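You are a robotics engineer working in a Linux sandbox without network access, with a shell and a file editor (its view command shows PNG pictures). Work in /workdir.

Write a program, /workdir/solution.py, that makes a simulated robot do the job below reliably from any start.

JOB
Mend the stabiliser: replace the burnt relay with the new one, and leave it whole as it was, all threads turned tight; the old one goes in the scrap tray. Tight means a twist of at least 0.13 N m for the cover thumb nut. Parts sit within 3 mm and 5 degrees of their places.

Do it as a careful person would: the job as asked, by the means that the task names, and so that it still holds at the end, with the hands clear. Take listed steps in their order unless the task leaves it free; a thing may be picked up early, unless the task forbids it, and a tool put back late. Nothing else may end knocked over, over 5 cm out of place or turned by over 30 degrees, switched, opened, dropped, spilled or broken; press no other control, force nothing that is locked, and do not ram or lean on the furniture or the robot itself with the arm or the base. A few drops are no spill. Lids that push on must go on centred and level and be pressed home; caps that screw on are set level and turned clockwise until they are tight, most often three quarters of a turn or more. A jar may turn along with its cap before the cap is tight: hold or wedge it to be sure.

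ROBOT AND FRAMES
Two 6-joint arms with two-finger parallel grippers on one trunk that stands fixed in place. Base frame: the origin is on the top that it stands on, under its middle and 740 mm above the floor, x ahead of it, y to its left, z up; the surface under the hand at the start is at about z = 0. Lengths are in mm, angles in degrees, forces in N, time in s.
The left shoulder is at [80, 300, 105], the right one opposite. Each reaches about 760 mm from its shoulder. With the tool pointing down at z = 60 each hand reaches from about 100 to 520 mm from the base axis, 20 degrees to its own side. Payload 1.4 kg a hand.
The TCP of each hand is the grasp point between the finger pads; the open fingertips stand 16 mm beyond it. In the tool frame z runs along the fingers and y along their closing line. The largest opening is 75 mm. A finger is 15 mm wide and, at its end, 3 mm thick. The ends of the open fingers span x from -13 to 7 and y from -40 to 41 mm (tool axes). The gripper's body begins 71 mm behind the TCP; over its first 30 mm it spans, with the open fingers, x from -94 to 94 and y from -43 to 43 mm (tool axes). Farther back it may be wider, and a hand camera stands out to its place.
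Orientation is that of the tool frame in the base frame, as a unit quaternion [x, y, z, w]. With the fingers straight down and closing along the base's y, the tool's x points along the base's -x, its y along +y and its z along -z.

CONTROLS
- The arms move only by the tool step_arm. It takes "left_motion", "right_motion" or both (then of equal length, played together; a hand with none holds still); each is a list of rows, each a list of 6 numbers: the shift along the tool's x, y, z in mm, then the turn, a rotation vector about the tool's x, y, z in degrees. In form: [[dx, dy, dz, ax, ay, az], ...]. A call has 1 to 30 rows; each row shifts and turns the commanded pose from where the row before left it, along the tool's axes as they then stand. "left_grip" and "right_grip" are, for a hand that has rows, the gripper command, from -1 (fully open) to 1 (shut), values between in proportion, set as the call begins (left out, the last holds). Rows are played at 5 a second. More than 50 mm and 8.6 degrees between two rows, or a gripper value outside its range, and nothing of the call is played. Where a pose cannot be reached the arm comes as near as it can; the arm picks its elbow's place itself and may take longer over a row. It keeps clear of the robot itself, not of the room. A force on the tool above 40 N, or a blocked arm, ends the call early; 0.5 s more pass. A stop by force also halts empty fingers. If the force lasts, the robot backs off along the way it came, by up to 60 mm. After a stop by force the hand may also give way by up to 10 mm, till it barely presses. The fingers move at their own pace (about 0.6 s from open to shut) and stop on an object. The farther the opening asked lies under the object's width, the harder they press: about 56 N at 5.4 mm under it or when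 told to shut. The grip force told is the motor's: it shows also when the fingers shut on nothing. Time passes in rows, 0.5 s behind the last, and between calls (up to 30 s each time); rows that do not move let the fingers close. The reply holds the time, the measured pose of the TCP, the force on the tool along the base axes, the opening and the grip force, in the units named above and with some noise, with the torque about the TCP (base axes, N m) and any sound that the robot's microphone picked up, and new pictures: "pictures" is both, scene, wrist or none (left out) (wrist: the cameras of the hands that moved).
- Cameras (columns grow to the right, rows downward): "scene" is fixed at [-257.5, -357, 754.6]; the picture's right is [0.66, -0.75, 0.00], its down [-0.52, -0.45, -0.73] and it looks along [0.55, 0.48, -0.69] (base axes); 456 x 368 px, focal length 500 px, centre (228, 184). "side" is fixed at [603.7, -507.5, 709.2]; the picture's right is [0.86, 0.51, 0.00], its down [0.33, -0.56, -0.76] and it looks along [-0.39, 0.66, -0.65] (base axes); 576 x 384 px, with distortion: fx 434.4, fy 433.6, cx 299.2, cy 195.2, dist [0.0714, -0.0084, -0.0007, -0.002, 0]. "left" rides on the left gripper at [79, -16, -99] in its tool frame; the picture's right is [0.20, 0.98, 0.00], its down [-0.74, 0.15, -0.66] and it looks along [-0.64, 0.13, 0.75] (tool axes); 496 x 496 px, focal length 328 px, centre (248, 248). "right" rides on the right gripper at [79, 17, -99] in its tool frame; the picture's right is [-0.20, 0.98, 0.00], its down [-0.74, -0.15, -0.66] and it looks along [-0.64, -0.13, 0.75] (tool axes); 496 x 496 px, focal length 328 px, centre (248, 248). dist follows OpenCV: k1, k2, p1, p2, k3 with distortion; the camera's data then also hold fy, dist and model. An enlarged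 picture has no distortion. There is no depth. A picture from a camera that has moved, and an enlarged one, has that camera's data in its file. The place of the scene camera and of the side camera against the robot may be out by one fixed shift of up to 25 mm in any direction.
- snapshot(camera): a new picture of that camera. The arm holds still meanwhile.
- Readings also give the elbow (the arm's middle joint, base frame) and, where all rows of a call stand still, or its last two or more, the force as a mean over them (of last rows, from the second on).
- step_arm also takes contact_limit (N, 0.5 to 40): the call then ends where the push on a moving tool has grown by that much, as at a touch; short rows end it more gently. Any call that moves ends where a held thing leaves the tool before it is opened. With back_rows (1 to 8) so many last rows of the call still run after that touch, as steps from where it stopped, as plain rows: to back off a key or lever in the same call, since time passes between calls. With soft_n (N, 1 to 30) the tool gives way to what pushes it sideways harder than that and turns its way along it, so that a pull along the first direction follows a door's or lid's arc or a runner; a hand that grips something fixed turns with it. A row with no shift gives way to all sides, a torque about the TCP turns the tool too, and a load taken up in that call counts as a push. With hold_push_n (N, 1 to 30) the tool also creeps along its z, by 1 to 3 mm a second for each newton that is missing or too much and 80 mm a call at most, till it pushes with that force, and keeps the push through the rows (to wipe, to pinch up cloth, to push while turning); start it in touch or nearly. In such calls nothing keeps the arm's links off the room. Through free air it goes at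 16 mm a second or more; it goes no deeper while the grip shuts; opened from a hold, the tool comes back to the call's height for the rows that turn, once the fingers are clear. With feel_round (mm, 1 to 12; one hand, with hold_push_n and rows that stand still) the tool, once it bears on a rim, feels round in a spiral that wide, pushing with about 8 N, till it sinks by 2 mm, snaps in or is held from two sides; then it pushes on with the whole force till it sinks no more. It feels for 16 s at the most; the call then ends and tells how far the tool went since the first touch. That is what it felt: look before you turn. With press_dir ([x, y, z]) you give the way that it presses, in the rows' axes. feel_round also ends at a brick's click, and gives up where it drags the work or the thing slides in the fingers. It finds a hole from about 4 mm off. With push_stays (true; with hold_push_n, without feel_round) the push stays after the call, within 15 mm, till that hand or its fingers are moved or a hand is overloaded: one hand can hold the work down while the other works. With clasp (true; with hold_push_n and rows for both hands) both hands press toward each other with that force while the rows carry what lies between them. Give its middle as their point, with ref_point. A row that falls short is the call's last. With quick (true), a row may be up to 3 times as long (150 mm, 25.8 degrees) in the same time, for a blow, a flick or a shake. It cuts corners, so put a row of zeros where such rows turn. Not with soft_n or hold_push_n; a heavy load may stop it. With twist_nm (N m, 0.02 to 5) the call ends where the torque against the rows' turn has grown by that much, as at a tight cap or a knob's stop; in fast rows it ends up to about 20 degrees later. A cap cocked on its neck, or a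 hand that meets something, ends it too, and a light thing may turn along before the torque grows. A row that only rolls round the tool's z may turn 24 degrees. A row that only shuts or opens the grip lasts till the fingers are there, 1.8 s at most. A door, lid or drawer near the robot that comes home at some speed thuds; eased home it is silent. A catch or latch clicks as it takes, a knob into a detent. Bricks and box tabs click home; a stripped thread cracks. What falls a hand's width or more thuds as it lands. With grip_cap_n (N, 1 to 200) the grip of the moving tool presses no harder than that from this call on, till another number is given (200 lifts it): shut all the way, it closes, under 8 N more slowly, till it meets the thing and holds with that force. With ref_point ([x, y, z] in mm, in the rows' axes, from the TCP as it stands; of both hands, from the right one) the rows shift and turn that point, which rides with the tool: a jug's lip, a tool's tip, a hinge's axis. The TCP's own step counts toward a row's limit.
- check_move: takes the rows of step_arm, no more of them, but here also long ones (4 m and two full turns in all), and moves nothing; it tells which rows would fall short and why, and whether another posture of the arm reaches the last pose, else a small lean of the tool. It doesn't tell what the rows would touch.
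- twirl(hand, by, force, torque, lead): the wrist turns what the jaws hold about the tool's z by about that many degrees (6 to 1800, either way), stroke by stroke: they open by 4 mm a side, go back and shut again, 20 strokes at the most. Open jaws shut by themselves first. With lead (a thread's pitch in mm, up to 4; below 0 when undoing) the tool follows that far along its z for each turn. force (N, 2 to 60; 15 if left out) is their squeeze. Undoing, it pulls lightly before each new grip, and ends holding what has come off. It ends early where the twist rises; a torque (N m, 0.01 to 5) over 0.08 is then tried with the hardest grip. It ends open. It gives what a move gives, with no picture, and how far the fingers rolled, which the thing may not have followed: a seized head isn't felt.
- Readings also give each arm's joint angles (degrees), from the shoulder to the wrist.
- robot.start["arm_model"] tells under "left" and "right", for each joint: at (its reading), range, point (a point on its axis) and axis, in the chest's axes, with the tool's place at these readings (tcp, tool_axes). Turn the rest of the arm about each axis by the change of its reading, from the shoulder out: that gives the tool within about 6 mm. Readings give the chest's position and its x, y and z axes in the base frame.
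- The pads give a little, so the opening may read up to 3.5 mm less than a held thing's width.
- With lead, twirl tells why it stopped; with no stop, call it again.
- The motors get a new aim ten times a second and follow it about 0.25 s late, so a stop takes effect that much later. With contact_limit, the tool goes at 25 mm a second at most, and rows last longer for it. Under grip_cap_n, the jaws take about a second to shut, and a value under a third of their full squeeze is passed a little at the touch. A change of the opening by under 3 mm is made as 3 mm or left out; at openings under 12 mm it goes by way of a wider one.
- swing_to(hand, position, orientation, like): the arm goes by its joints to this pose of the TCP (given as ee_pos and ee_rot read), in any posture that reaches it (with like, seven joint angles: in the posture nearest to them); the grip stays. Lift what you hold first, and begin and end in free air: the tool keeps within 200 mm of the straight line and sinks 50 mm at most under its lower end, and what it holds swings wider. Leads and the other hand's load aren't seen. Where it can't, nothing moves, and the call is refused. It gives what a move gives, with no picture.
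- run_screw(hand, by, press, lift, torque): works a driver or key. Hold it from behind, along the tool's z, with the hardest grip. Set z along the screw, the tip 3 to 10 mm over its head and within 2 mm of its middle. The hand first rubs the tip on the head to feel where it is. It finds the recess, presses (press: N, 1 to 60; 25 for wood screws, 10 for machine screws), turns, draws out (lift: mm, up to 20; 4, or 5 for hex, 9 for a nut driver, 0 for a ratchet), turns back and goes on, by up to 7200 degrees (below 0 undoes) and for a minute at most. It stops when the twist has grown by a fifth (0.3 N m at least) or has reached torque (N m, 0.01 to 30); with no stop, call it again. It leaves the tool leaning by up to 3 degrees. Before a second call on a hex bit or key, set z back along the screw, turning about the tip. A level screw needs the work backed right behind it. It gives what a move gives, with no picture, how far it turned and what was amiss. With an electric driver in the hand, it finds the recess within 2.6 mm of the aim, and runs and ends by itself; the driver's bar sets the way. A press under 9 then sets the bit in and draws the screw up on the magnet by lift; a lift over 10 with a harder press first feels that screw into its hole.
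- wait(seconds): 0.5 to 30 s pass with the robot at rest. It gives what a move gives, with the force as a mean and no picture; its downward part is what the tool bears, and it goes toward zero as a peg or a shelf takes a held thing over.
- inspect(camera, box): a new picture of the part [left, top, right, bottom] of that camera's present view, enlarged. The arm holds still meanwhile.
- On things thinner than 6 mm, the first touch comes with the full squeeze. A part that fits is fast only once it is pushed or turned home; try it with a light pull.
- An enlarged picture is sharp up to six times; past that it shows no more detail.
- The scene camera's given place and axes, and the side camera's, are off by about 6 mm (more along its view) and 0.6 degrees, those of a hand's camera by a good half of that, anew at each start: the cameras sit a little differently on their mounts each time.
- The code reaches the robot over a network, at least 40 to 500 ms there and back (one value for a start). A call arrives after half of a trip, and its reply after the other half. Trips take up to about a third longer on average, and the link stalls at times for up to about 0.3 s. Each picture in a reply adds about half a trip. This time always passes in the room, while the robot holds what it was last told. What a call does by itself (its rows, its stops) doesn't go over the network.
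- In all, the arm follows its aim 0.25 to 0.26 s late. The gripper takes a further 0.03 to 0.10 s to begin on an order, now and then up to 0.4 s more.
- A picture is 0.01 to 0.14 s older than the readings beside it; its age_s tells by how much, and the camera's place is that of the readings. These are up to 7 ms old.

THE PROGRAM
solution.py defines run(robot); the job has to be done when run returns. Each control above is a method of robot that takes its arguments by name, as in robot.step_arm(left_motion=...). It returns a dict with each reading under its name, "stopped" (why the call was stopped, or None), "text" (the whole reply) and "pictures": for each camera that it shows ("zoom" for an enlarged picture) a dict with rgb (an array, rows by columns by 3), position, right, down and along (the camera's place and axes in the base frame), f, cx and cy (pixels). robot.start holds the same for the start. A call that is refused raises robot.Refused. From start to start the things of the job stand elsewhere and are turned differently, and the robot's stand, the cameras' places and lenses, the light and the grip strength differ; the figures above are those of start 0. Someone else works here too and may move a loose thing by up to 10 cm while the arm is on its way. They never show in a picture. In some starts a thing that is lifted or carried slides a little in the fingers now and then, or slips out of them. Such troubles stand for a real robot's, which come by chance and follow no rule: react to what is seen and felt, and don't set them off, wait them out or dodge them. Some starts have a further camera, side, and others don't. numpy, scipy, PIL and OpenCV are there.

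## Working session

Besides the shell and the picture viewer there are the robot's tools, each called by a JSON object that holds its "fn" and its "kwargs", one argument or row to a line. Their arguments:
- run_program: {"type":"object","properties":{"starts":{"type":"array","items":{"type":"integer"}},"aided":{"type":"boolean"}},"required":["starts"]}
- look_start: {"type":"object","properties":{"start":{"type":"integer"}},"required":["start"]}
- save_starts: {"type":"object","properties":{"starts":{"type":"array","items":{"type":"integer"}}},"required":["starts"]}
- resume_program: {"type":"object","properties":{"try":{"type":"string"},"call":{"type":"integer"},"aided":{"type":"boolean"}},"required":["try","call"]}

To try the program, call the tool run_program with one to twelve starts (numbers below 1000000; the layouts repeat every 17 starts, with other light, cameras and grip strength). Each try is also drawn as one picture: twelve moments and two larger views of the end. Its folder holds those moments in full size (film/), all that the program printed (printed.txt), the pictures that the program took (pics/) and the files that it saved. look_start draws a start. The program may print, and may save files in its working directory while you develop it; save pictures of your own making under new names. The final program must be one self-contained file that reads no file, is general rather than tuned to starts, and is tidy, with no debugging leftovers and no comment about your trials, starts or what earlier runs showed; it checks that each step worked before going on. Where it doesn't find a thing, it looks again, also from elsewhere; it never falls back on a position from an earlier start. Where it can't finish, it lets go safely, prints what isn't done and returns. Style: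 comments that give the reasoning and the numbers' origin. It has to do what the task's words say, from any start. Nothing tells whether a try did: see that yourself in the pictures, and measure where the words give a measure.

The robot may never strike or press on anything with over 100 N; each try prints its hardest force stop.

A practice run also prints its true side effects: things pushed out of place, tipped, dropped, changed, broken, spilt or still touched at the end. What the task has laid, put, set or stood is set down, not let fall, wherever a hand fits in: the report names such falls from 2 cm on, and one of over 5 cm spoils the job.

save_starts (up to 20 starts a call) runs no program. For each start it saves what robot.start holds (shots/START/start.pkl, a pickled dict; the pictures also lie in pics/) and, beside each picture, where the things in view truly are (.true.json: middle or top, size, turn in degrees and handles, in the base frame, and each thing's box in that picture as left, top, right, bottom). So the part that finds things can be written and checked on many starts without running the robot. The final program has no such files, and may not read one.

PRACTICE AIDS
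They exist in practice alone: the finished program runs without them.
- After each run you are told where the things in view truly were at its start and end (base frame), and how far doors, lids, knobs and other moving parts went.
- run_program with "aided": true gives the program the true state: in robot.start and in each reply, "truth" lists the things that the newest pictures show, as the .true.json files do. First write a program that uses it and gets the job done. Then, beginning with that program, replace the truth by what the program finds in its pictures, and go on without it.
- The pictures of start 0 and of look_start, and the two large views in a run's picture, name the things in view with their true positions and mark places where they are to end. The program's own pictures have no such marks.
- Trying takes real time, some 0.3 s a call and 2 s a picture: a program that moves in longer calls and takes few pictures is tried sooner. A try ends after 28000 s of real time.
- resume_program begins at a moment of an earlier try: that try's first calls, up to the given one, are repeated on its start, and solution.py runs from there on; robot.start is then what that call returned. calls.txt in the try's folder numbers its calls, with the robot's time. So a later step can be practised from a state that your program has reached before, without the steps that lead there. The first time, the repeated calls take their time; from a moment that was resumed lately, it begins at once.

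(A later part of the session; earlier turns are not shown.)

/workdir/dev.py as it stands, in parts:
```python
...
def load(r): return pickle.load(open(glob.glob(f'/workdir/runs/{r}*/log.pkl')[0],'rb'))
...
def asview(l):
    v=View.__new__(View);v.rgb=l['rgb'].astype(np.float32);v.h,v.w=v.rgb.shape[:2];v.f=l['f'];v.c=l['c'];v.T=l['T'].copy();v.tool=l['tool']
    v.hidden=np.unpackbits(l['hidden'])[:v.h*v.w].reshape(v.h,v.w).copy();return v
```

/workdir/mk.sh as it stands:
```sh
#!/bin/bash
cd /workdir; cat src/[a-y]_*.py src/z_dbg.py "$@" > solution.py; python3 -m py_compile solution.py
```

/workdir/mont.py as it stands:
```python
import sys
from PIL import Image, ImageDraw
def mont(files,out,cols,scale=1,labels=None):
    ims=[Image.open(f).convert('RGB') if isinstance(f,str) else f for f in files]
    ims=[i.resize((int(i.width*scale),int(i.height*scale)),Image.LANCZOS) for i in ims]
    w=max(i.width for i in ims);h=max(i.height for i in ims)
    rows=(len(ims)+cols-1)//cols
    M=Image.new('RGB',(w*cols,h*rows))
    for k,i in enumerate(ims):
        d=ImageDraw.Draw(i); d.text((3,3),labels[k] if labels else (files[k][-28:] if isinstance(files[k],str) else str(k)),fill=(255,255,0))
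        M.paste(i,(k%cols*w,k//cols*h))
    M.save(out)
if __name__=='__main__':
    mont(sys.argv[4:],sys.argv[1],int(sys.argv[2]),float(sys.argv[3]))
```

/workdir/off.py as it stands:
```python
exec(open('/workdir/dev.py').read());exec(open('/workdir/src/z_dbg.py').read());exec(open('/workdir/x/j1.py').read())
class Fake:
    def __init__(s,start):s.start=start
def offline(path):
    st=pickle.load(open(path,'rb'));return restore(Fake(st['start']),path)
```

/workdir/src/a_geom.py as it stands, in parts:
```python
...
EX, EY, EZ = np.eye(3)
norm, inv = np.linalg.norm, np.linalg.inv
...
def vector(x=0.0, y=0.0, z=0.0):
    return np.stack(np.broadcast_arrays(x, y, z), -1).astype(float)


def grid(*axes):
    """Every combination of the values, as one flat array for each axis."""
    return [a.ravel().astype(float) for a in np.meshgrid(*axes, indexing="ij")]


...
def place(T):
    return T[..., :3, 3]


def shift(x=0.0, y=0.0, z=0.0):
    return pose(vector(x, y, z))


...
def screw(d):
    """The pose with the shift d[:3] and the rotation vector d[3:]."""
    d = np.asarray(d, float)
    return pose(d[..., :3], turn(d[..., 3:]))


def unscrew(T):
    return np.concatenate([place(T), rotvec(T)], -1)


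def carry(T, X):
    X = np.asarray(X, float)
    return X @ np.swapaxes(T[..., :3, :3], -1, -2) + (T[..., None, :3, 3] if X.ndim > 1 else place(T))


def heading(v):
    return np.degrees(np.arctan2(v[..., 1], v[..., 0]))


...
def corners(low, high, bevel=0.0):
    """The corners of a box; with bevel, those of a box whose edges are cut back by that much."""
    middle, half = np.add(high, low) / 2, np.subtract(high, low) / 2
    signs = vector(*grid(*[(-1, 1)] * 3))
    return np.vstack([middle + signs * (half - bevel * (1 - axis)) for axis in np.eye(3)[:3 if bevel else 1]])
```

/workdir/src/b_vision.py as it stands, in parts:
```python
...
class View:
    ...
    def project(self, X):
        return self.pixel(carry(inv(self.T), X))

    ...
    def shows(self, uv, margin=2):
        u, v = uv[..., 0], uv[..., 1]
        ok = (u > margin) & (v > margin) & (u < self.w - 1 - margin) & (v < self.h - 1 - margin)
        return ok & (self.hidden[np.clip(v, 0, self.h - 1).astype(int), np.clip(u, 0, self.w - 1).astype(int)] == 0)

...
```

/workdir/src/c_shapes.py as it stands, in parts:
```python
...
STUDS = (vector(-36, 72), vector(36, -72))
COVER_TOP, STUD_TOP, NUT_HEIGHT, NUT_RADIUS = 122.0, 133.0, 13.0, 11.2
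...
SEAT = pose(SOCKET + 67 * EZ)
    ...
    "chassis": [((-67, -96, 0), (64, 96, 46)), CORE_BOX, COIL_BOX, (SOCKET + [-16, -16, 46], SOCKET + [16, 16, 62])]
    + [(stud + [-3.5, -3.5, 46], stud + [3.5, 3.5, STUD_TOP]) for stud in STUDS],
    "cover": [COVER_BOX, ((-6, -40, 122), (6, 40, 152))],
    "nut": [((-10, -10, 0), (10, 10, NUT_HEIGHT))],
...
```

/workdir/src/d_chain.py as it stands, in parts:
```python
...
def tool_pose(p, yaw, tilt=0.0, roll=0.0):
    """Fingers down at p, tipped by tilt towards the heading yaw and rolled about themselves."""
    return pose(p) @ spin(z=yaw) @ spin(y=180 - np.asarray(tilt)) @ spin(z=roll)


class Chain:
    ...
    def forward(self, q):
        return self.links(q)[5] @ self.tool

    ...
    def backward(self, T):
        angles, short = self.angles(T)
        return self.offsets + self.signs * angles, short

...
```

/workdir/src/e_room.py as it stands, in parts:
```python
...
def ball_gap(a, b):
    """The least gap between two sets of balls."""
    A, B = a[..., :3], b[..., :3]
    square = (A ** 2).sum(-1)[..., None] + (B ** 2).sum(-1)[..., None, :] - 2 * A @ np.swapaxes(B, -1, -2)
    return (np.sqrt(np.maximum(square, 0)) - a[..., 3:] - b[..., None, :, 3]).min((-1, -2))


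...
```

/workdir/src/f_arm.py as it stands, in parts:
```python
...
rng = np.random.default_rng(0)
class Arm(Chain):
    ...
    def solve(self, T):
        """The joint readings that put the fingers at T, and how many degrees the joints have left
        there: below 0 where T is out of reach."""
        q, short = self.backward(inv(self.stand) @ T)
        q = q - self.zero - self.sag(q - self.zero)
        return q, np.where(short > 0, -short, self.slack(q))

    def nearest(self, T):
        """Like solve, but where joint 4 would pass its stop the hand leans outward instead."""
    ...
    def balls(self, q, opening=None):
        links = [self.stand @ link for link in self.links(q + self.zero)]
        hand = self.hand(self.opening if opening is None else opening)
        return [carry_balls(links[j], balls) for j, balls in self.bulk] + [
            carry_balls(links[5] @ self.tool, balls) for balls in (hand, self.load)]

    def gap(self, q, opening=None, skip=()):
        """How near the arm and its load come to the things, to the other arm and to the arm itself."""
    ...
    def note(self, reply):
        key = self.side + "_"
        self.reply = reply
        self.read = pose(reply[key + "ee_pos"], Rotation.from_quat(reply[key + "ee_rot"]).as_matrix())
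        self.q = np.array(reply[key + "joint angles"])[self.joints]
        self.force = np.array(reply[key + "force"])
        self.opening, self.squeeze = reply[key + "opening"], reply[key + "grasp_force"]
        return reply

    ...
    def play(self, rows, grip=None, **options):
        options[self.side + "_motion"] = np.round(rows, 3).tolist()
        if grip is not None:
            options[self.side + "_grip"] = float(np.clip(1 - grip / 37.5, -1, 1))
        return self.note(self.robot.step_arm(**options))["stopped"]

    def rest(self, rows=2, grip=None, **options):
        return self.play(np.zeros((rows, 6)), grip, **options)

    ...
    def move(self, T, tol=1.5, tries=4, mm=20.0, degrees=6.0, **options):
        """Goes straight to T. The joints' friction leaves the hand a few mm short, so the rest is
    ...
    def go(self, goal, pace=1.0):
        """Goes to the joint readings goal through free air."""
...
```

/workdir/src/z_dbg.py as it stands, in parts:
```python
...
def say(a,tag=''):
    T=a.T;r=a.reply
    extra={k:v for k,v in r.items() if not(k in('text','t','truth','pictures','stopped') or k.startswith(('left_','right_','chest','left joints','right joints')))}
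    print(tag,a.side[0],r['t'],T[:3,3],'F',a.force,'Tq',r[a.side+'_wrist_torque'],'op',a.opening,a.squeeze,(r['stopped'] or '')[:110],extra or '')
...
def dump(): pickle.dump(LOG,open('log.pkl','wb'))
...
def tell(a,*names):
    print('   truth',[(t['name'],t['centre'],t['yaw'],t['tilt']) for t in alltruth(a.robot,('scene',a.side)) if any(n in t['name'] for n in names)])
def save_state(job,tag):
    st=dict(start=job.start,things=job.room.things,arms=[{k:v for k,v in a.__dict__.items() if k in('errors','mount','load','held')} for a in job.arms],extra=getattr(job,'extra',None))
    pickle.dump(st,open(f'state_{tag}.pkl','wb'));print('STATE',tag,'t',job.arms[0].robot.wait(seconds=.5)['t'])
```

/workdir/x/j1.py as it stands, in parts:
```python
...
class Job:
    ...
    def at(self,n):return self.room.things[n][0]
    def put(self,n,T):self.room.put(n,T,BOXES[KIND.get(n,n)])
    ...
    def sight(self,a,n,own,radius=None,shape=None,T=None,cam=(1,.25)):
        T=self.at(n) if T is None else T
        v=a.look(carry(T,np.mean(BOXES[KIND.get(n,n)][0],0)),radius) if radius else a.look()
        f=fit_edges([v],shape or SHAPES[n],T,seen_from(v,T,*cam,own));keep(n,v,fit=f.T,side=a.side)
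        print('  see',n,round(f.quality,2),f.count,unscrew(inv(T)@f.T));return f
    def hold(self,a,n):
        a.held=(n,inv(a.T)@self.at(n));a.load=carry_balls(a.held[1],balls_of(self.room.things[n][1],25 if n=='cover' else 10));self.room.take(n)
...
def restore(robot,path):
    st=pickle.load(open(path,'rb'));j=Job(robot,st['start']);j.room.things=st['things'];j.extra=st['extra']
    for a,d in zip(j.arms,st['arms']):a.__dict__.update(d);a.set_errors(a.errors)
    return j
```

{"fn": "resume_program", "kwargs": {
  "try": "014_start9",
  "call": 225,
  "aided": true
}}

```text
start 9: the program ran to its end; ended at 557 s after 44 calls; force stops 1, the hardest at 40 N; side effects: wj stabiliser is still touched; wj relay burnt is still touched; picture: runs/017_start9/film.png
truly, at the start (base frame, mm): stabiliser cover middle [253.0, 10.0, 99.0], turned -90.0 degrees; new relay middle [303.0, 280.0, 18.0], turned 1.0 degrees; cover thumb nut middle [289.0, -62.0, 129.0], turned -90.0 degrees; cover thumb nut middle [217.0, 82.0, 129.0], turned -90.0 degrees; scrap top [238.0, -220.0, 4.0], turned -90.0 degrees; scrap tray middle [238.0, -220.0, 13.0], turned -90.0 degrees; relay holder middle [223.0, 210.0, 10.0], turned -90.0 degrees; voltage stabiliser middle [253.0, 10.0, 67.0], turned -90.0 degrees; leaflet middle [601.0, -28.0, 133.0], turned -97.0 degrees
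truly, at the end (base frame, mm): stabiliser cover middle [250.0, -514.0, 53.0], turned 132.0 degrees; new relay middle [303.0, 280.0, 18.0], turned 1.0 degrees; cover thumb nut middle [328.0, -300.0, 7.0], turned -52.0 degrees; cover thumb nut middle [201.0, 400.0, 7.0], turned -21.0 degrees; burnt relay middle [261.0, -42.0, 84.0], turned -88.0 degrees; scrap top [238.0, -220.0, 4.0], turned -90.0 degrees; voltage stabiliser middle [265.0, 5.0, 68.0], turned -80.0 degrees; scrap tray middle [238.0, -220.0, 13.0], turned -90.0 degrees; relay holder middle [223.0, 210.0, 10.0], turned -90.0 degrees; leaflet middle [601.0, -28.0, 133.0], turned -97.0 degrees
3  {'the left forearm leant on something, up to 12 N': ''}
    [-17.    3.2  21.4] [206.7 -78.7  48.2]
pull r 541.1 [255.4 -40.8 100.5] F [  1.7  -1.2 -20.9] Tq [0.73, -0.26, 0.19] op 34.3 56.7  {'the left forearm leant on something, up to 5 N': ''}
    [-15.    3.   20.5] [207.2 -79.1  48.1]
pull r 542.6 [255.8 -41.  101.1] F [  2.5   1.2 -25.1] Tq [0.59, -0.31, 0.16] op 34.3 57.0  
    [-15.    1.2  20.4] [207.5 -79.3  48. ]
pull r 544.0 [256.1 -41.3 101.8] F [  1.4   0.8 -29.8] Tq [0.66, -0.4, 0.14] op 34.3 57.1  
    [-15.2   1.1  20.2] [207.7 -79.4  48. ]
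pull r 545.4 [256.8 -41.7 102.5] F [  2.4   1.8 -31.5] Tq [0.64, -0.39, 0.14] op 34.3 56.9  
    [-13.    1.4  19.9] [208.2 -79.7  48.1]
pull r 546.8 [258.6 -42.2 103.7] F [  2.7   2.8 -35.5] Tq [0.63, -0.44, 0.17] op 34.3 56.8  
    [-12.9   0.7  20.5] [210.  -81.   48.3]
pull r 547.9 [260.5 -42.5 101.5] F [ 0.6 -0.5  0. ] Tq [0.1, -0.01, 0.16] op 34.3 56.5 stopped in row 3 (right hand): the force on the tool passed its limit at 40 N (the readings are from after the {'stops so far': '1, the hardest at 40 N', 'stopped in row 3 (right hand)': 'the force on the tool passed its limit at 40 N (the readings are from after the stop); the commanded pose is now the measured one'}
    [-1.3 -0.3  1.3] [210.3 -79.8  54.1]
pull r 549.3 [260.1 -42.4 101.5] F [-1.1 -1.8 -9.5] Tq [0.27, -0.11, 0.1] op 34.3 56.5  {'stops so far': '1, the hardest at 40 N'}
    [-0.2  0.9  1. ] [209.5 -81.1  53.1]
pull r 550.7 [260.2 -42.7 101.9] F [ -2.2  -0.9 -15.5] Tq [0.56, -0.1, 0.11] op 34.3 56.4  {'stops so far': '1, the hardest at 40 N'}
    [-0.2  0.3  0.7] [209.5 -81.   53. ]
pull r 552.1 [261.  -43.  102.6] F [ -0.8  -1.  -18.5] Tq [0.72, -0.18, 0.13] op 34.3 56.3  {'stops so far': '1, the hardest at 40 N'}
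    [-0.6  0.8  0.9] [209.5 -81.   53. ]
pull r 553.5 [260.9 -42.7 103.6] F [ -1.9  -0.6 -22.3] Tq [0.66, -0.22, 0.1] op 34.3 56.6  {'stops so far': '1, the hardest at 40 N'}
    [-1.2  0.5  1.7] [209.5 -80.9  53.4]
pull r 554.9 [261.2 -42.  105.1] F [ -0.5  -0.3 -23.1] Tq [0.64, -0.21, 0.12] op 34.3 57.4  {'stops so far': '1, the hardest at 40 N'}
    [-0.9  0.4  1.9] [209.6 -80.4  54.4]
   truth [('stabiliser cover', [250.0, -514.0, 53.0], 132.0, 0), ('new relay', [303.0, 280.0, 18.0], 1.0, 90), ('burnt relay', [261.0, -42.0, 84.0], -88.0, 1), ('voltage stabiliser', [266.0, 5.0, 68.0], -80.0, 1), ('relay holder', [223.0, 210.0, 10.0], -90.0, 0)]
  see burnt 0.64 38 [ 0.9  1.7 -0.8  0.2 -0.5  0.3]
STATE pulled t 556.6
```

```bash
cd /workdir && head -16 runs/017_start9/printed.txt | cut -c1-250
```

```text
-41.267821967576374 -86.96594548052022 49.003160204509726 61.792011252061926 92.04638530125351 46.95538028448923
  see burnt 0.67 90 [-0.7  0.2 -0.7 -0.1  0.1  0.2]
at r 504.1 [241.6 -36.2  98.3] F [-0.7 -0.2 -0.5] Tq [0.06, -0.09, 0.02] op 49.7 0.0  
shut r 505.5 [242.2 -36.2  98.4] F [0.4 0.  0. ] Tq [0.0, 0.03, 0.01] op 34.3 57.1  
over l 519.9 [196.9 -72.2  55.4] F [-14.1   6.8   2.7] Tq [-0.1, 0.05, -0.02] op 0.0 0.6  
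press l 521.3 [197.3 -72.5  54.9] F [-16.1   6.4   6.1] Tq [0.04, 0.05, -0.06] op 0.0 1.2  
press l 522.7 [199.1 -73.5  54.5] F [-15.9   5.4   7.5] Tq [-0.01, 0.09, -0.07] op 0.0 0.6  
press l 524.1 [200.3 -74.1  53.6] F [-16.6   5.7   9.5] Tq [-0.04, 0.1, -0.05] op 0.0 1.2  
press l 525.6 [201.8 -75.1  53. ] F [-17.5   4.6   9.5] Tq [0.01, 0.04, -0.03] op 0.0 1.3  
press l 527.0 [202.  -75.5  51.7] F [-17.5   5.5  10.5] Tq [-0.08, 0.02, -0.03] op 0.0 1.0  
press l 528.4 [202.1 -76.2  50.7] F [-18.    5.9  13.9] Tq [0.02, -0.03, 0.01] op 0.0 1.1  
press l 529.8 [202.7 -76.3  50. ] F [-20.3   4.5  14.6] Tq [0.05, -0.03, 0.0] op 0.0 0.8  
press l 531.2 [202.7 -76.7  49.5] F [-19.5   5.2  15.6] Tq [0.08, -0.1, -0.06] op 0.0 1.1  
press l 532.6 [203.3 -77.1  48.8] F [-20.    3.7  17.3] Tq [0.11, -0.1, -0.08] op 0.0 0.8  {'the left forearm leant on something, up to 12 N': ''}
press l 534.0 [204.4 -77.6  48.4] F [-19.    4.1  20.5] Tq [0.08, -0.11, -0.08] op 0.0 0.7  {'the left forearm leant on something, up to 13 N': ''}
press l 535.5 [205.1 -78.   48.2] F [-20.6   4.7  22.4] Tq [0.11, -0.08, -0.07] op 0.0 0.7  {'the left forearm leant on something, up to 16 N': ''}
```

```bash
cd /workdir && cat > t22.py <<'E'
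exec(open('dev.py').read())
L=load('015');ims=[]
for l in L[:16]:
    if l['tag']!='chassis':continue
    v=asview(l)
    for sx in(-1,1):
      for sy in(-1,1):
        c=vector(52*sx,84*sy,56);uv=v.project(carry(l['fit'],c))
        if v.shows(uv,30):
            im=cv2.resize(np.uint8(v.rgb),None,fx=4,fy=4,interpolation=cv2.INTER_CUBIC)
            for X in np.vstack([corners(c+[-4,-4,-10],c+[4,4,6]),c+[0,0,16]]):
                p=(v.project(carry(l['fit'],X))+.5)*4-.5;cv2.circle(im,tuple(np.int32(p)),2,(255,0,0),-1)
            u,w=np.int32(uv*4);ims.append(Image.fromarray(im[w-120:w+120,u-120:u+120]))
mont(ims,'v/a.png',6)
E
python3 t22.py
cat > x/e11.py <<'E'
def run(robot):
    j=restore(robot,'/workdir/runs/014_start9/state_open.pkl');S=j.at('chassis');j.put('burnt',S@SEAT);j.put('chassis',S)
    a,b=j.R,j.L
    G=S@SEAT@tool_pose([0,0,30],90,30,0)@shift(z=-3)
    a.rest(1,grip=50);a.go(a.nearest(shift(z=45)@G));a.move(G,tol=.8);a.rest(3,grip=0,grip_cap_n=200)
    C=a.read;rec=[];q0=a.q
    def to(q):
        nonlocal C
        T=a.forward(q)@inv(a.forward(q0))@C0;d=unscrew(inv(C)@T);a.play([d/2]*2+[[0]*6]*3)
        C=C@screw(d/2)@screw(d/2);rec.append((a.backward(C)[0],a.q,a.force,a.reply['right_wrist_torque'],a.read))
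    C0=a.read;to(q0)
    for k,d in enumerate([1.5,1.5,1.5,3,4,5]):
        for s in(1,-1,0):to(q0+s*d*np.eye(6)[k])
    pickle.dump(rec,open('rec.pkl','wb'))
E
./mk.sh x/j1.py x/e11.py
```

```text
(no output)
```

{"fn": "resume_program", "kwargs": {
  "try": "014_start9",
  "call": 225,
  "aided": true
}}

```text
start 9: the program ran to its end; ended at 534 s after 26 calls; force stops 0; side effects: wj relay burnt is still touched; picture: runs/018_start9/film.png
truly, at the start (base frame, mm): stabiliser cover middle [253.0, 10.0, 99.0], turned -90.0 degrees; new relay middle [303.0, 280.0, 18.0], turned 1.0 degrees; cover thumb nut middle [289.0, -62.0, 129.0], turned -90.0 degrees; cover thumb nut middle [217.0, 82.0, 129.0], turned -90.0 degrees; scrap top [238.0, -220.0, 4.0], turned -90.0 degrees; scrap tray middle [238.0, -220.0, 13.0], turned -90.0 degrees; relay holder middle [223.0, 210.0, 10.0], turned -90.0 degrees; voltage stabiliser middle [253.0, 10.0, 67.0], turned -90.0 degrees; leaflet middle [601.0, -28.0, 133.0], turned -97.0 degrees
truly, at the end (base frame, mm): stabiliser cover middle [250.0, -514.0, 53.0], turned 132.0 degrees; new relay middle [303.0, 280.0, 18.0], turned 1.0 degrees; cover thumb nut middle [328.0, -300.0, 7.0], turned -52.0 degrees; cover thumb nut middle [201.0, 400.0, 7.0], turned -21.0 degrees; burnt relay middle [241.0, -36.0, 81.0], turned -89.0 degrees; scrap top [238.0, -220.0, 4.0], turned -90.0 degrees; voltage stabiliser middle [253.0, 10.0, 67.0], turned -90.0 degrees; scrap tray middle [238.0, -220.0, 13.0], turned -90.0 degrees; relay holder middle [223.0, 210.0, 10.0], turned -90.0 degrees; leaflet middle [601.0, -28.0, 133.0], turned -97.0 degrees
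```

View /workdir/v/a.png

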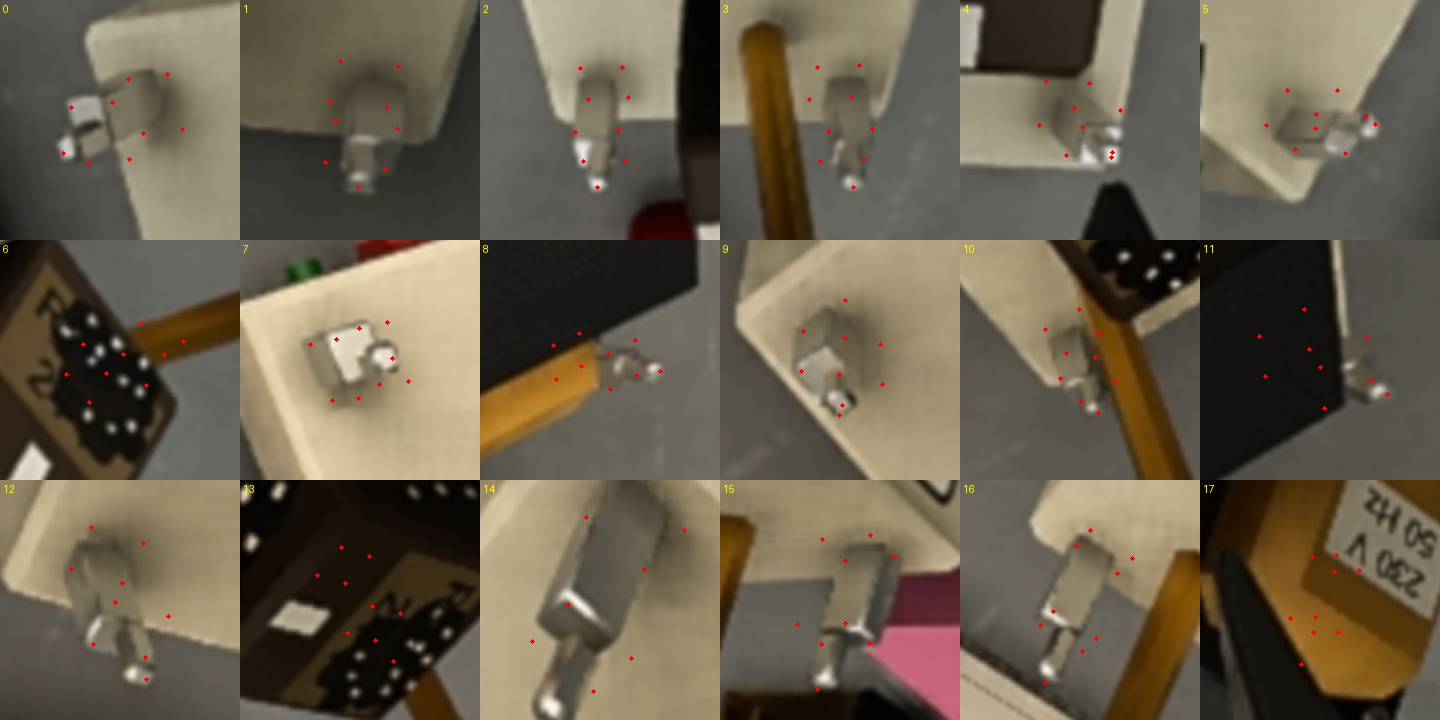

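```bash
cd /workdir && cat > t23.py <<'E'
exec(open('off.py').read())
j=offline('runs/014_start9/state_open.pkl');a=j.R
rec=pickle.load(open('runs/018_start9/rec.pkl','rb'))
def jac(a,q):
    links=np.stack(a.links(q));p=place(a.forward(q))
    pts=np.einsum('jab,jb->ja',links[:,:3,:3],a.points)+place(links);ax=np.einsum('jab,jb->ja',links[:,:3,:3],a.axes)
    return np.c_[np.cross(ax,p-pts)/1000,ax]
D=[];Tq=[]
np.set_printoptions(precision=2)
for qc,q,F,M,read in rec:
    qm=a.backward(read)[0];tau=-jac(a,q)@np.r_[F,M];D.append(qc-qm);Tq.append(tau);print(qc-qm,tau,F,M)
D=np.array(D);Tq=np.array(Tq)
for k in range(6):
    p=np.polyfit(D[:,k],Tq[:,k],1);print(k,p,'Nm/rad',p[0]*57.3,np.std(np.polyval(p,D[:,k])-Tq[:,k]))
E
python3 t23.py
```

```text
[-0.    0.01 -0.01  0.03 -0.04 -0.17] [-0.15  0.16  0.2   0.09  0.08  0.  ] [-0.3  0.4  0.4] [0.02, -0.03, 0.0]
[ 0.82 -0.08  0.17 -0.11 -0.4  -0.08] [ 0.94  0.42  0.44  0.12 -0.47  0.12] [ 2.3 -1.8  1.3] [0.0, -0.03, 0.01]
[-0.74 -0.07  0.01 -0.06  0.89 -0.02] [-1.    0.06  0.7   0.52  0.3   0.03] [-1.1  4.   0.4] [-0.21, -0.16, -0.02]
[ 0.38  0.08 -0.13  0.12  0.89 -0.1 ] [ 0.6   0.6   1.37  0.75 -0.19  0.11] [3.  1.1 2.1] [0.01, 0.07, 0.02]
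[ 0.37  1.39 -0.1   0.05  0.92 -0.08] [-0.04  1.14  0.29 -0.56  0.13 -0.05] [-1.9 -3.   3.9] [-0.04, 0.03, 0.06]
[ 0.3  -1.09 -0.44  0.49  0.72 -0.21] [ 0.38 -0.12  0.92  0.84 -0.15  0.1 ] [ 3.1  2.6 -0.2] [-0.01, 0.07, 0.0]
[ 0.37  0.34 -0.47  0.45  0.73 -0.2 ] [-0.46  0.28 -0.16 -0.28  0.29 -0.07] [-2.  -0.6  0.7] [0.08, 0.0, 0.02]
[ 0.32  0.3   1.05  0.38  0.73 -0.24] [ 0.14  1.02  1.3   0.35  0.06 -0.02] [0.7 0.4 3.7] [-0.07, 0.08, -0.02]
[ 0.3  -0.12 -1.42  0.01  0.62 -0.26] [-0.5  -1.52 -2.54 -1.09  0.16 -0.11] [-3.  -2.  -5.3] [0.13, 0.0, 0.04]
[ 0.31 -0.06  0.04 -0.02  0.77 -0.12] [ 0.17  0.12  0.29  0.22 -0.03  0.04] [0.8 0.2 0.2] [0.08, 0.01, 0.01]
[ 0.22 -0.28  0.31  2.6   0.67 -0.12] [0.01 0.17 0.12 0.12 0.09 0.01] [-0.1 -0.2  0. ] [0.2, -0.03, 0.0]
[ 0.32 -0.24  0.09 -2.9   0.52 -0.22] [ 0.11  0.43  0.39  0.   -0.05  0.03] [ 0.2 -0.5  1.6] [-0.07, 0.01, 0.03]
[ 0.33 -0.2   0.17 -0.12  0.65 -0.22] [-0.02  0.17  0.35  0.16  0.07 -0.03] [0.3 0.6 0.7] [-0.01, 0.06, -0.01]
[ 0.37 -0.19  0.19 -0.26  4.06 -0.2 ] [-0.42  0.37  0.69  0.3   0.4  -0.08] [-0.3  1.7  1.4] [0.06, 0.17, 0.03]
[ 0.32 -0.29  0.05  0.15 -2.86 -0.11] [ 0.35 -0.05 -0.08  0.05 -0.33  0.06] [ 0.6 -0.6 -0.5] [-0.02, -0.19, -0.08]
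[ 0.28 -0.18  0.08 -0.05  0.77 -0.13] [ 0.47  0.01  0.29  0.21 -0.23  0.1 ] [ 1.8 -0.1  0.2] [-0.04, 0.03, 0.04]
[ 0.18 -0.13  0.07  0.36 -0.15  1.45] [ 0.01  0.15 -0.05 -0.07 -0.18  0.26] [ 0.  -1.   0.2] [-0.05, -0.21, 0.17]
[ 0.26 -0.15  0.16 -0.68  1.32 -1.55] [-0.07  0.17  0.13 -0.01  0.1  -0.09] [-0.4  0.1  0.6] [0.02, 0.05, -0.06]
[ 0.16 -0.18  0.19 -0.3   0.65  0.56] [ 0.29 -0.26 -0.27 -0.1  -0.15  0.08] [ 0.9 -0.7 -0.7] [-0.02, 0.05, 0.08]
0 [ 1.06 -0.23] Nm/rad 60.85723896125729 0.31350990389043387
1 [0.61 0.21] Nm/rad 34.97634092315404 0.45016556934936497
2 [1.25 0.23] Nm/rad 71.47715644076071 0.551618569828172
3 [0.04 0.09] Nm/rad 2.22013918274829 0.42024054851399506
4 [ 0.12 -0.08] Nm/rad 6.923877584141315 0.16559953952835543
5 [0.12 0.04] Nm/rad 6.938579335701818 0.06312053260334585
```

```bash
cd /workdir && ls runs/017_start9/film && python3 mont.py v/a.png 3 1.3 $(ls runs/017_start9/film/* | sed -n '3p;4p;5p;6p;8p;12p')
```

```text
00_492s.png
01_492s.png
02_518s.png
03_518s.png
04_518s.png
05_547s.png
06_547s.png
07_555s.png
08_555s.png
09_555s.png
10_557s.png
11_557s.png
```

View /workdir/v/a.png

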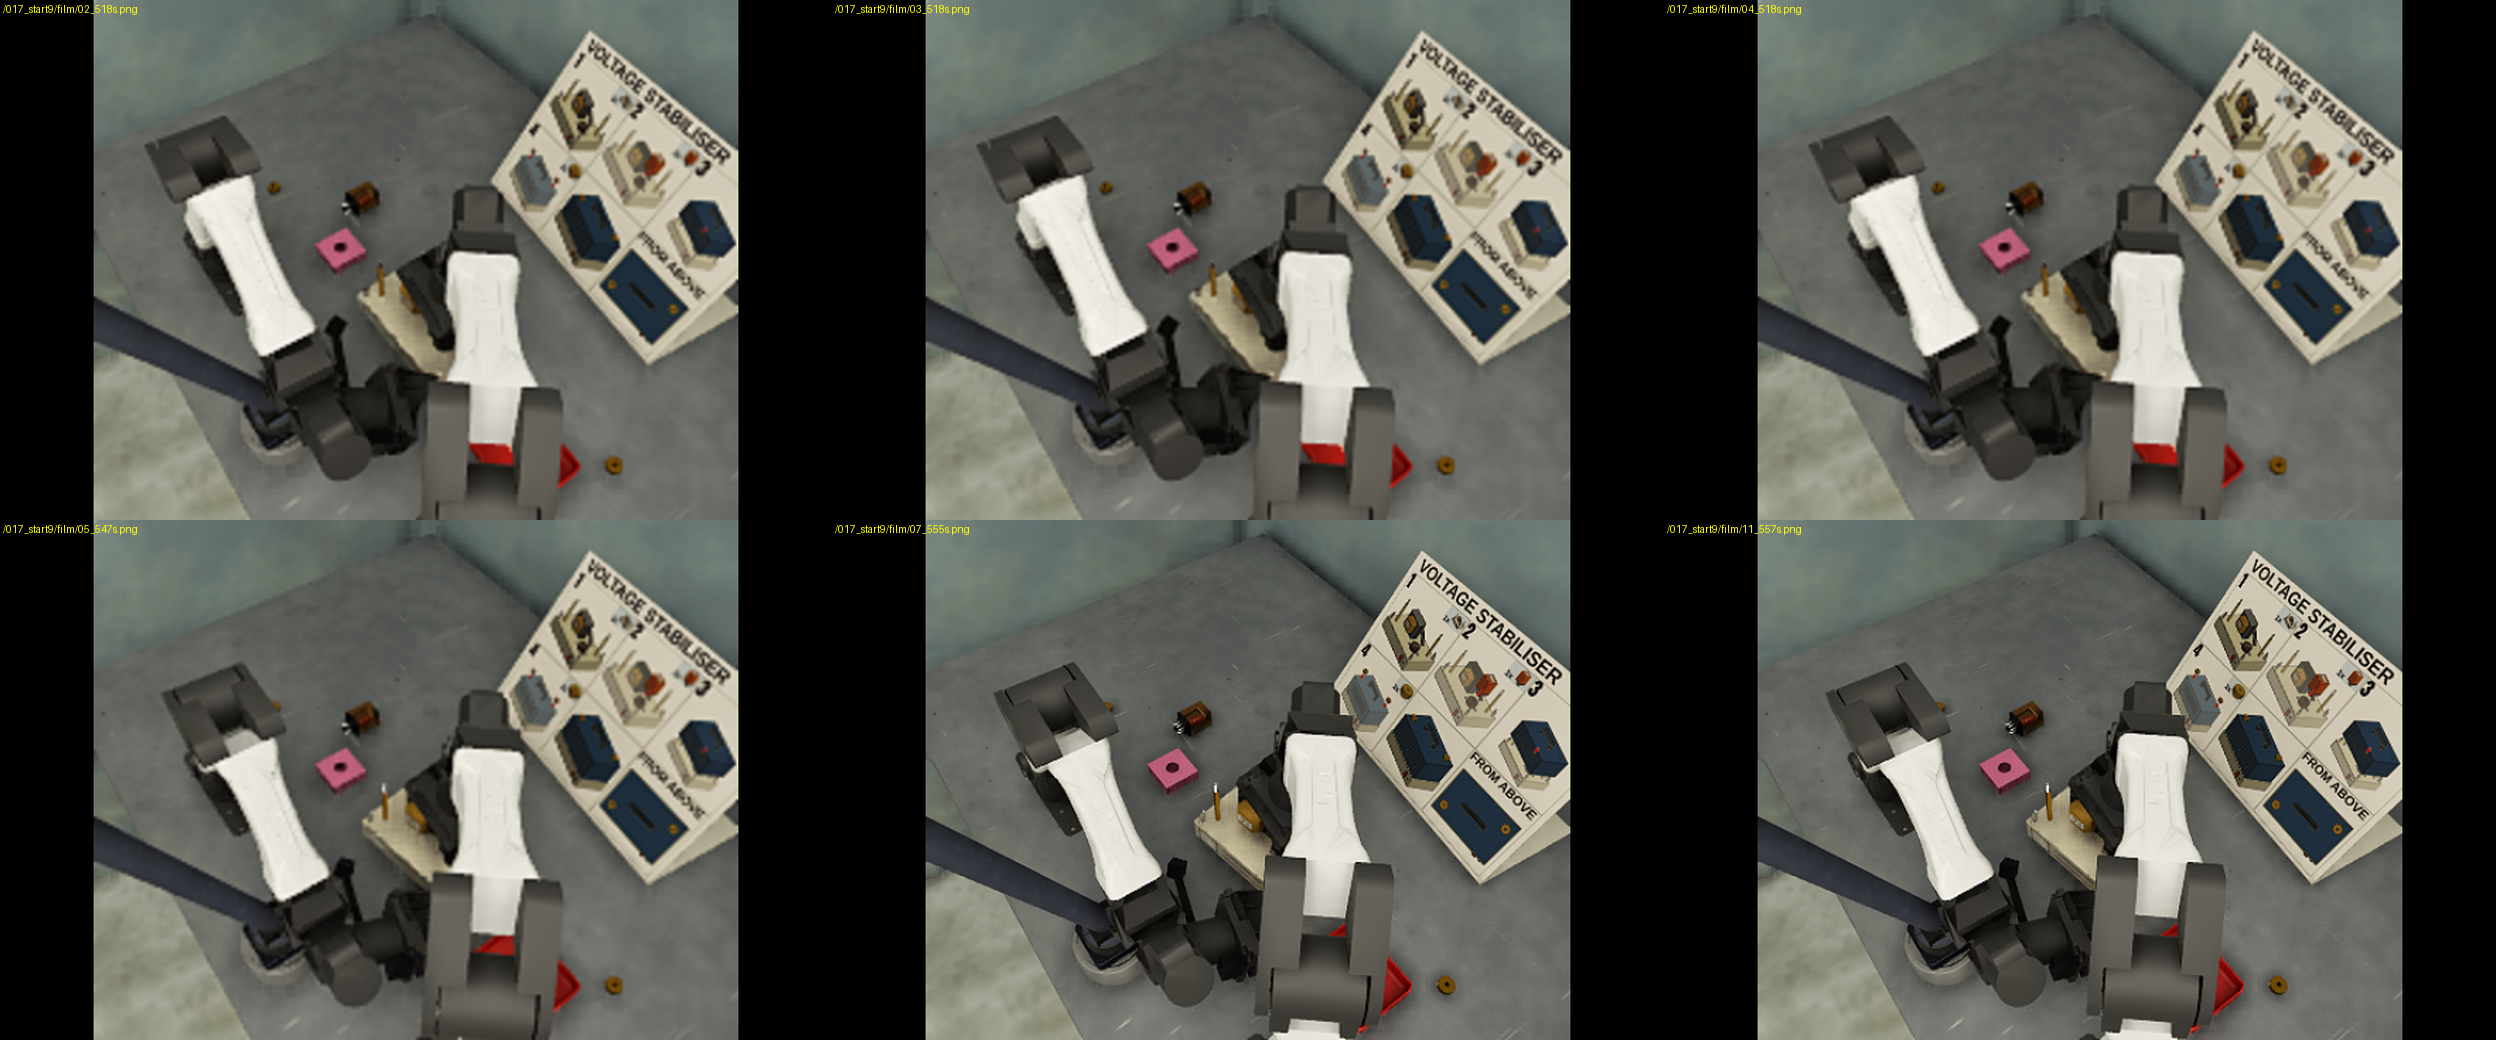

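```bash
cd /workdir && cat >> t23.py <<'E'
print('----')
S=j.at('chassis')
for name,G in(('tilt30',S@SEAT@tool_pose([0,0,30],90,30,0)@shift(z=-3)),('vert',S@SEAT@tool_pose([0,0,30],90,0,0))):
  q=a.solve(G)[0];J=jac(a,q)
  for K in([80,80,80,10,10,5],[80,80,80,40,10,5],[80,80,80,5,5,5],[60,60,60,5,5,5]):
    dq=np.radians(a.solve(shift(z=40)@G)[0]-q);print(name,K,-np.linalg.solve(J.T,np.array(K)*dq))
E
python3 t23.py | sed -n '/----/,$p'; grep pull runs/017_start9/printed.txt | cut -c1-100
```

```text
----
tilt30 [80, 80, 80, 10, 10, 5] [  1.59  -2.85 -46.41  50.18   1.61   1.02]
tilt30 [80, 80, 80, 40, 10, 5] [  3.34   0.26 -50.76  55.11   5.07   1.22]
tilt30 [80, 80, 80, 5, 5, 5] [  1.31  -3.37 -45.69  49.35   1.03   0.99]
tilt30 [60, 60, 60, 5, 5, 5] [  1.05  -2.4  -34.45  37.22   0.92   0.75]
vert [80, 80, 80, 10, 10, 5] [ -0.16  -2.   -48.45  51.85   0.78  -0.21]
vert [80, 80, 80, 40, 10, 5] [  0.95   1.97 -53.08  56.65   3.18   0.79]
vert [80, 80, 80, 5, 5, 5] [ -0.35  -2.66 -47.68  51.05   0.38  -0.37]
vert [60, 60, 60, 5, 5, 5] [ -0.22  -1.83 -35.95  38.49   0.38  -0.24]
pull r 536.9 [253.8 -39.7  99.3] F [ 1.7 -3.4 -7.7] Tq [0.47, 0.09, 0.3] op 34.3 57.4  {'the left fo
pull r 538.3 [254.6 -39.7  99.8] F [  2.9  -2.  -11.4] Tq [0.56, -0.06, 0.29] op 34.3 57.0  {'the le
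pull r 539.7 [254.9 -40.3 100.1] F [  2.2  -1.7 -16.7] Tq [0.68, -0.08, 0.28] op 34.3 57.3  {'the le
pull r 541.1 [255.4 -40.8 100.5] F [  1.7  -1.2 -20.9] Tq [0.73, -0.26, 0.19] op 34.3 56.7  {'the le
pull r 542.6 [255.8 -41.  101.1] F [  2.5   1.2 -25.1] Tq [0.59, -0.31, 0.16] op 34.3 57.0  
pull r 544.0 [256.1 -41.3 101.8] F [  1.4   0.8 -29.8] Tq [0.66, -0.4, 0.14] op 34.3 57.1  
pull r 545.4 [256.8 -41.7 102.5] F [  2.4   1.8 -31.5] Tq [0.64, -0.39, 0.14] op 34.3 56.9  
pull r 546.8 [258.6 -42.2 103.7] F [  2.7   2.8 -35.5] Tq [0.63, -0.44, 0.17] op 34.3 56.8  
pull r 547.9 [260.5 -42.5 101.5] F [ 0.6 -0.5  0. ] Tq [0.1, -0.01, 0.16] op 34.3 56.5 stopped in ro
pull r 549.3 [260.1 -42.4 101.5] F [-1.1 -1.8 -9.5] Tq [0.27, -0.11, 0.1] op 34.3 56.5  {'stops so f
pull r 550.7 [260.2 -42.7 101.9] F [ -2.2  -0.9 -15.5] Tq [0.56, -0.1, 0.11] op 34.3 56.4  {'stops s
pull r 552.1 [261.  -43.  102.6] F [ -0.8  -1.  -18.5] Tq [0.72, -0.18, 0.13] op 34.3 56.3  {'stops 
pull r 553.5 [260.9 -42.7 103.6] F [ -1.9  -0.6 -22.3] Tq [0.66, -0.22, 0.1] op 34.3 56.6  {'stops s
pull r 554.9 [261.2 -42.  105.1] F [ -0.5  -0.3 -23.1] Tq [0.64, -0.21, 0.12] op 34.3 57.4  {'stops 
STATE pulled t 556.6
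```

```bash
cd /workdir && sed -i 's/-np.linalg.solve(J.T,/-np.linalg.solve(J,/' t23.py && python3 t23.py | sed -n '/----/,$p'
```

```text
----
tilt30 [80, 80, 80, 10, 10, 5] [-30.22 -26.48 -49.81  12.16  -8.06  -3.36]
tilt30 [80, 80, 80, 40, 10, 5] [-33.86 -21.49 -69.25  17.09 -11.4   -5.26]
tilt30 [80, 80, 80, 5, 5, 5] [-29.61 -27.32 -46.57  11.34  -7.5   -3.05]
tilt30 [60, 60, 60, 5, 5, 5] [-22.37 -20.28 -35.74   8.71  -5.76  -2.37]
vert [80, 80, 80, 10, 10, 5] [-34.84 -60.08 -53.51  14.22  -9.38   1.23]
vert [80, 80, 80, 40, 10, 5] [-38.09 -65.19 -72.14  19.03 -12.58   1.25]
vert [80, 80, 80, 5, 5, 5] [-34.3  -59.23 -50.4   13.42  -8.85   1.23]
vert [60, 60, 60, 5, 5, 5] [-25.87 -44.63 -38.58  10.26  -6.77   0.92]
```

```bash
cd /workdir && python3 - <<'E'
s=open('src/c_shapes.py').read()
s=s.replace("""    + [(stud + [-3.5, -3.5, 46], stud + [3.5, 3.5, STUD_TOP]) for stud in STUDS],""","""    + [(stud + [-3.5, -3.5, 46], stud + [3.5, 3.5, STUD_TOP]) for stud in STUDS]
    + [(post + [-4, -4, 46], post + [4, 4, 73]) for post in vector(*grid((-54, 54), (-86, 86)))],""")
open('src/c_shapes.py','w').write(s)
s=open('src/f_arm.py').read()
s=s.replace("""        self.force = np.array(reply[key + "force"])
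""","""        self.force, self.torque = np.array(reply[key + "force"]), np.array(reply[key + "wrist_torque"])
""")
open('src/f_arm.py','w').write(s)
E
cat > x/e10.py <<'E'
def run(robot):
  try:
    j=restore(robot,'/workdir/runs/014_start9/state_open.pkl');S=j.at('chassis');j.put('burnt',S@SEAT);j.put('chassis',S)
    a,b=j.R,j.L
    G=S@SEAT@tool_pose([0,0,30],0,20,0)@shift(z=-3)
    N=5000
    x,y,dyaw,tilt,roll=rng.uniform([2,0,-35,25,-100],[15,40,35,65,100],(N,5)).T
    tip=carry(S,vector(x,y,103.4));P=tool_pose(tip+7*EZ,heading(tip-b.base)+dyaw,tilt,roll)@shift(z=-16)
    q,sl=b.solve(P);ok=np.flatnonzero(sl>15);ok=ok[(b.gap(q[ok],0,('arms',))>2.5)&(b.gap(q[ok],0,('arms','chassis','burnt'))>25)]
    A=np.concatenate(a.balls(a.solve(shift(z=[0,30,60])@G)[0],35)[:4],-2).reshape(-1,4)
    ok=ok[ball_gap(np.concatenate(b.balls(q[ok],0)[:4],-2),A)>22];i=ok[y[ok].argmin()];P=P[i];print(x[i],y[i],dyaw[i],tilt[i],roll[i],a.solve(G),a.gap(a.solve(G)[0],50,('burnt',)))
    a.rest(1,grip=50);a.go(a.nearest(shift(z=45)@G));j.sight(a,'burnt',[.5,.5,.5,.3,.3,.5],50)
    a.move(G,tol=.8);say(a,'at');a.rest(3,grip=0,grip_cap_n=200);say(a,'shut');j.hold(a,'burnt');T0=a.T
    b.rest(1,grip=0);b.go(b.nearest(P@shift(z=-30)));b.move(P);say(b,'over')
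    def push(arm,F,M=True):
        d=-(np.array(F)-arm.force)*[1,1,1.2];d*=min(1,10/norm(d));r=np.clip(arm.torque*8,-3,3)*M
        R=arm.T[:3,:3].T;arm.play([np.r_[R@d,R@r]/2]*2+[[0]*6]*2);return np.r_[d,r]
    for k in range(12):
        d=push(b,[0,0,28],0);say(b,'press')
        if b.force[2]>24:break
    for k in range(16):
        d=push(a,[0,0,-min(8+2.5*k,36)]);say(a,'pull');b.note(a.reply);print('   ',d,b.force,b.T[:3,3])
        if a.T[2,3]-T0[2,3]>15:break
    tell(a,'relay','stabiliser');j.sight(a,'burnt',[1,1,1,1,1,1],50,T=a.T@a.held[1])
    save_state(j,'pulled')
  finally: dump()
E
./mk.sh x/j1.py x/e10.py
```

```text
(no output)
```

{"fn": "resume_program", "kwargs": {
  "try": "014_start9",
  "call": 225,
  "aided": true
}}

```text
start 9: the program ran to its end; ended at 540 s after 37 calls; force stops 0; side effects: wj relay burnt is still touched; wj stabiliser is still touched; picture: runs/019_start9/film.png
truly, at the start (base frame, mm): stabiliser cover middle [253.0, 10.0, 99.0], turned -90.0 degrees; new relay middle [303.0, 280.0, 18.0], turned 1.0 degrees; cover thumb nut middle [289.0, -62.0, 129.0], turned -90.0 degrees; cover thumb nut middle [217.0, 82.0, 129.0], turned -90.0 degrees; scrap top [238.0, -220.0, 4.0], turned -90.0 degrees; scrap tray middle [238.0, -220.0, 13.0], turned -90.0 degrees; relay holder middle [223.0, 210.0, 10.0], turned -90.0 degrees; voltage stabiliser middle [253.0, 10.0, 67.0], turned -90.0 degrees; leaflet middle [601.0, -28.0, 133.0], turned -97.0 degrees
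truly, at the end (base frame, mm): stabiliser cover middle [250.0, -514.0, 53.0], turned 132.0 degrees; new relay middle [303.0, 280.0, 18.0], turned 1.0 degrees; cover thumb nut middle [328.0, -300.0, 7.0], turned -52.0 degrees; cover thumb nut middle [201.0, 400.0, 7.0], turned -21.0 degrees; burnt relay middle [248.0, -24.0, 135.0], turned -89.0 degrees; scrap top [238.0, -220.0, 4.0], turned -90.0 degrees; voltage stabiliser middle [253.0, 10.0, 67.0], turned -90.0 degrees; relay holder middle [223.0, 210.0, 10.0], turned -90.0 degrees; scrap tray middle [238.0, -220.0, 13.0], turned -90.0 degrees; leaflet middle [601.0, -28.0, 133.0], turned -97.0 degrees
24.8 114.4] F [-0.5  1.4  7. ] Tq [0.04, 0.04, 0.03] op 0.0 0.1  
press l 517.3 [267.8  24.3 113.5] F [0.  2.4 8.8] Tq [0.02, 0.03, -0.02] op 0.0 0.0  
press l 518.8 [268.   24.  112.5] F [-1.5  3.5 10.9] Tq [-0.02, 0.05, -0.05] op 0.0 0.0  
press l 520.2 [267.9  24.2 111.9] F [-1.7  3.7 13.6] Tq [-0.06, 0.01, -0.04] op 0.0 0.0  
press l 521.6 [267.7  24.4 110.9] F [-1.6  4.8 16.2] Tq [-0.1, 0.07, -0.01] op 0.0 0.1  
press l 523.0 [268.7  24.9 110.1] F [-0.9  3.2 17.5] Tq [-0.11, 0.03, 0.05] op 0.0 0.1  
press l 524.4 [269.   25.7 107.4] F [-2.   1.6 19. ] Tq [-0.15, 0.04, 0.08] op 0.0 0.1  
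press l 525.8 [268.7  26.5 105.5] F [-2.7 -1.1 21.3] Tq [-0.18, 0.11, 0.1] op 0.0 0.1  
press l 527.2 [267.1  27.  103.9] F [-3.6  1.  25.3] Tq [0.86, -0.07, 0.17] op 0.0 0.0  
pull r 528.7 [240.1 -36.   99. ] F [ 0.2 -1.1 -4.4] Tq [0.11, -0.06, 0.02] op 34.3 56.7  
    [-1.8 -1.   9.5  0.6 -0.9 -0.2] [-3.6  2.1 26.3] [267.2  27.  103.9]
pull r 530.1 [240.2 -36.1  99.5] F [ 2.7  3.3 -5.2] Tq [0.1, -0.04, 0.04] op 34.3 56.5  
    [ 0.2 -1.1  7.3  0.9 -0.5  0.2] [-3.   2.2 25.3] [267.2  27.  103.9]
pull r 531.5 [241.2 -36.6  99.8] F [  0.1   0.4 -12.1] Tq [0.16, -0.18, -0.06] op 34.3 56.7  
    [ 2.6  3.2  9.1  0.8 -0.3  0.3] [-3.5  1.8 25.6] [267.2  27.  103.9]
pull r 533.0 [240.5 -35.9 100.4] F [ 3.5  5.5 -9.5] Tq [0.13, -0.05, 0.08] op 34.3 56.9  
    [ 0.1  0.4  4.1  1.3 -1.4 -0.5] [-2.9  1.9 25.3] [267.2  27.  103.9]
pull r 534.4 [240.7 -36.  100.6] F [  1.7   0.7 -18.3] Tq [0.24, -0.15, 0.04] op 34.3 57.1  
    [ 2.9  4.5  8.4  1.  -0.4  0.6] [-3.   1.1 25. ] [267.2  27.  104. ]
pull r 535.8 [241.4 -36.8 100.9] F [  3.9   6.  -14.5] Tq [0.06, -0.16, -0.04] op 34.3 57.1  
    [ 1.7  0.7  2.6  1.9 -1.2  0.3] [-2.7  0.2 26.3] [267.2  27.  104. ]
pull r 537.2 [240.9 -36.  101.3] F [  3.5   2.1 -20.5] Tq [0.25, -0.12, 0.05] op 34.3 56.7  
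    [ 3.1  4.8  8.2  0.5 -1.3 -0.3] [-2.   1.5 26. ] [267.3  27.  104. ]
pull r 538.6 [243.6 -32.8 135.3] F [-0.4 -0.9 -3.1] Tq [0.02, 0.02, -0.03] op 34.3 56.5  {'heard': 'pop'}
    [ 3.5  2.1  6.   2.  -1.   0.4] [-1.8  1.1 25. ] [267.3  26.9 103.9]
   truth [('stabiliser cover', [250.0, -514.0, 53.0], 132.0, 0), ('new relay', [303.0, 280.0, 18.0], 1.0, 90), ('burnt relay', [248.0, -25.0, 133.0], -89.0, 10), ('voltage stabiliser', [253.0, 10.0, 67.0], -90.0, 0), ('relay holder', [223.0, 210.0, 10.0], -90.0, 0), ('burnt relay', [248.0, -24.0, 135.0], -89.0, 10)]
  see burnt 0.23 25 [-0.4  0.2  0.4 -0.3 -0.  -0.3]
STATE pulled t 540.2
```

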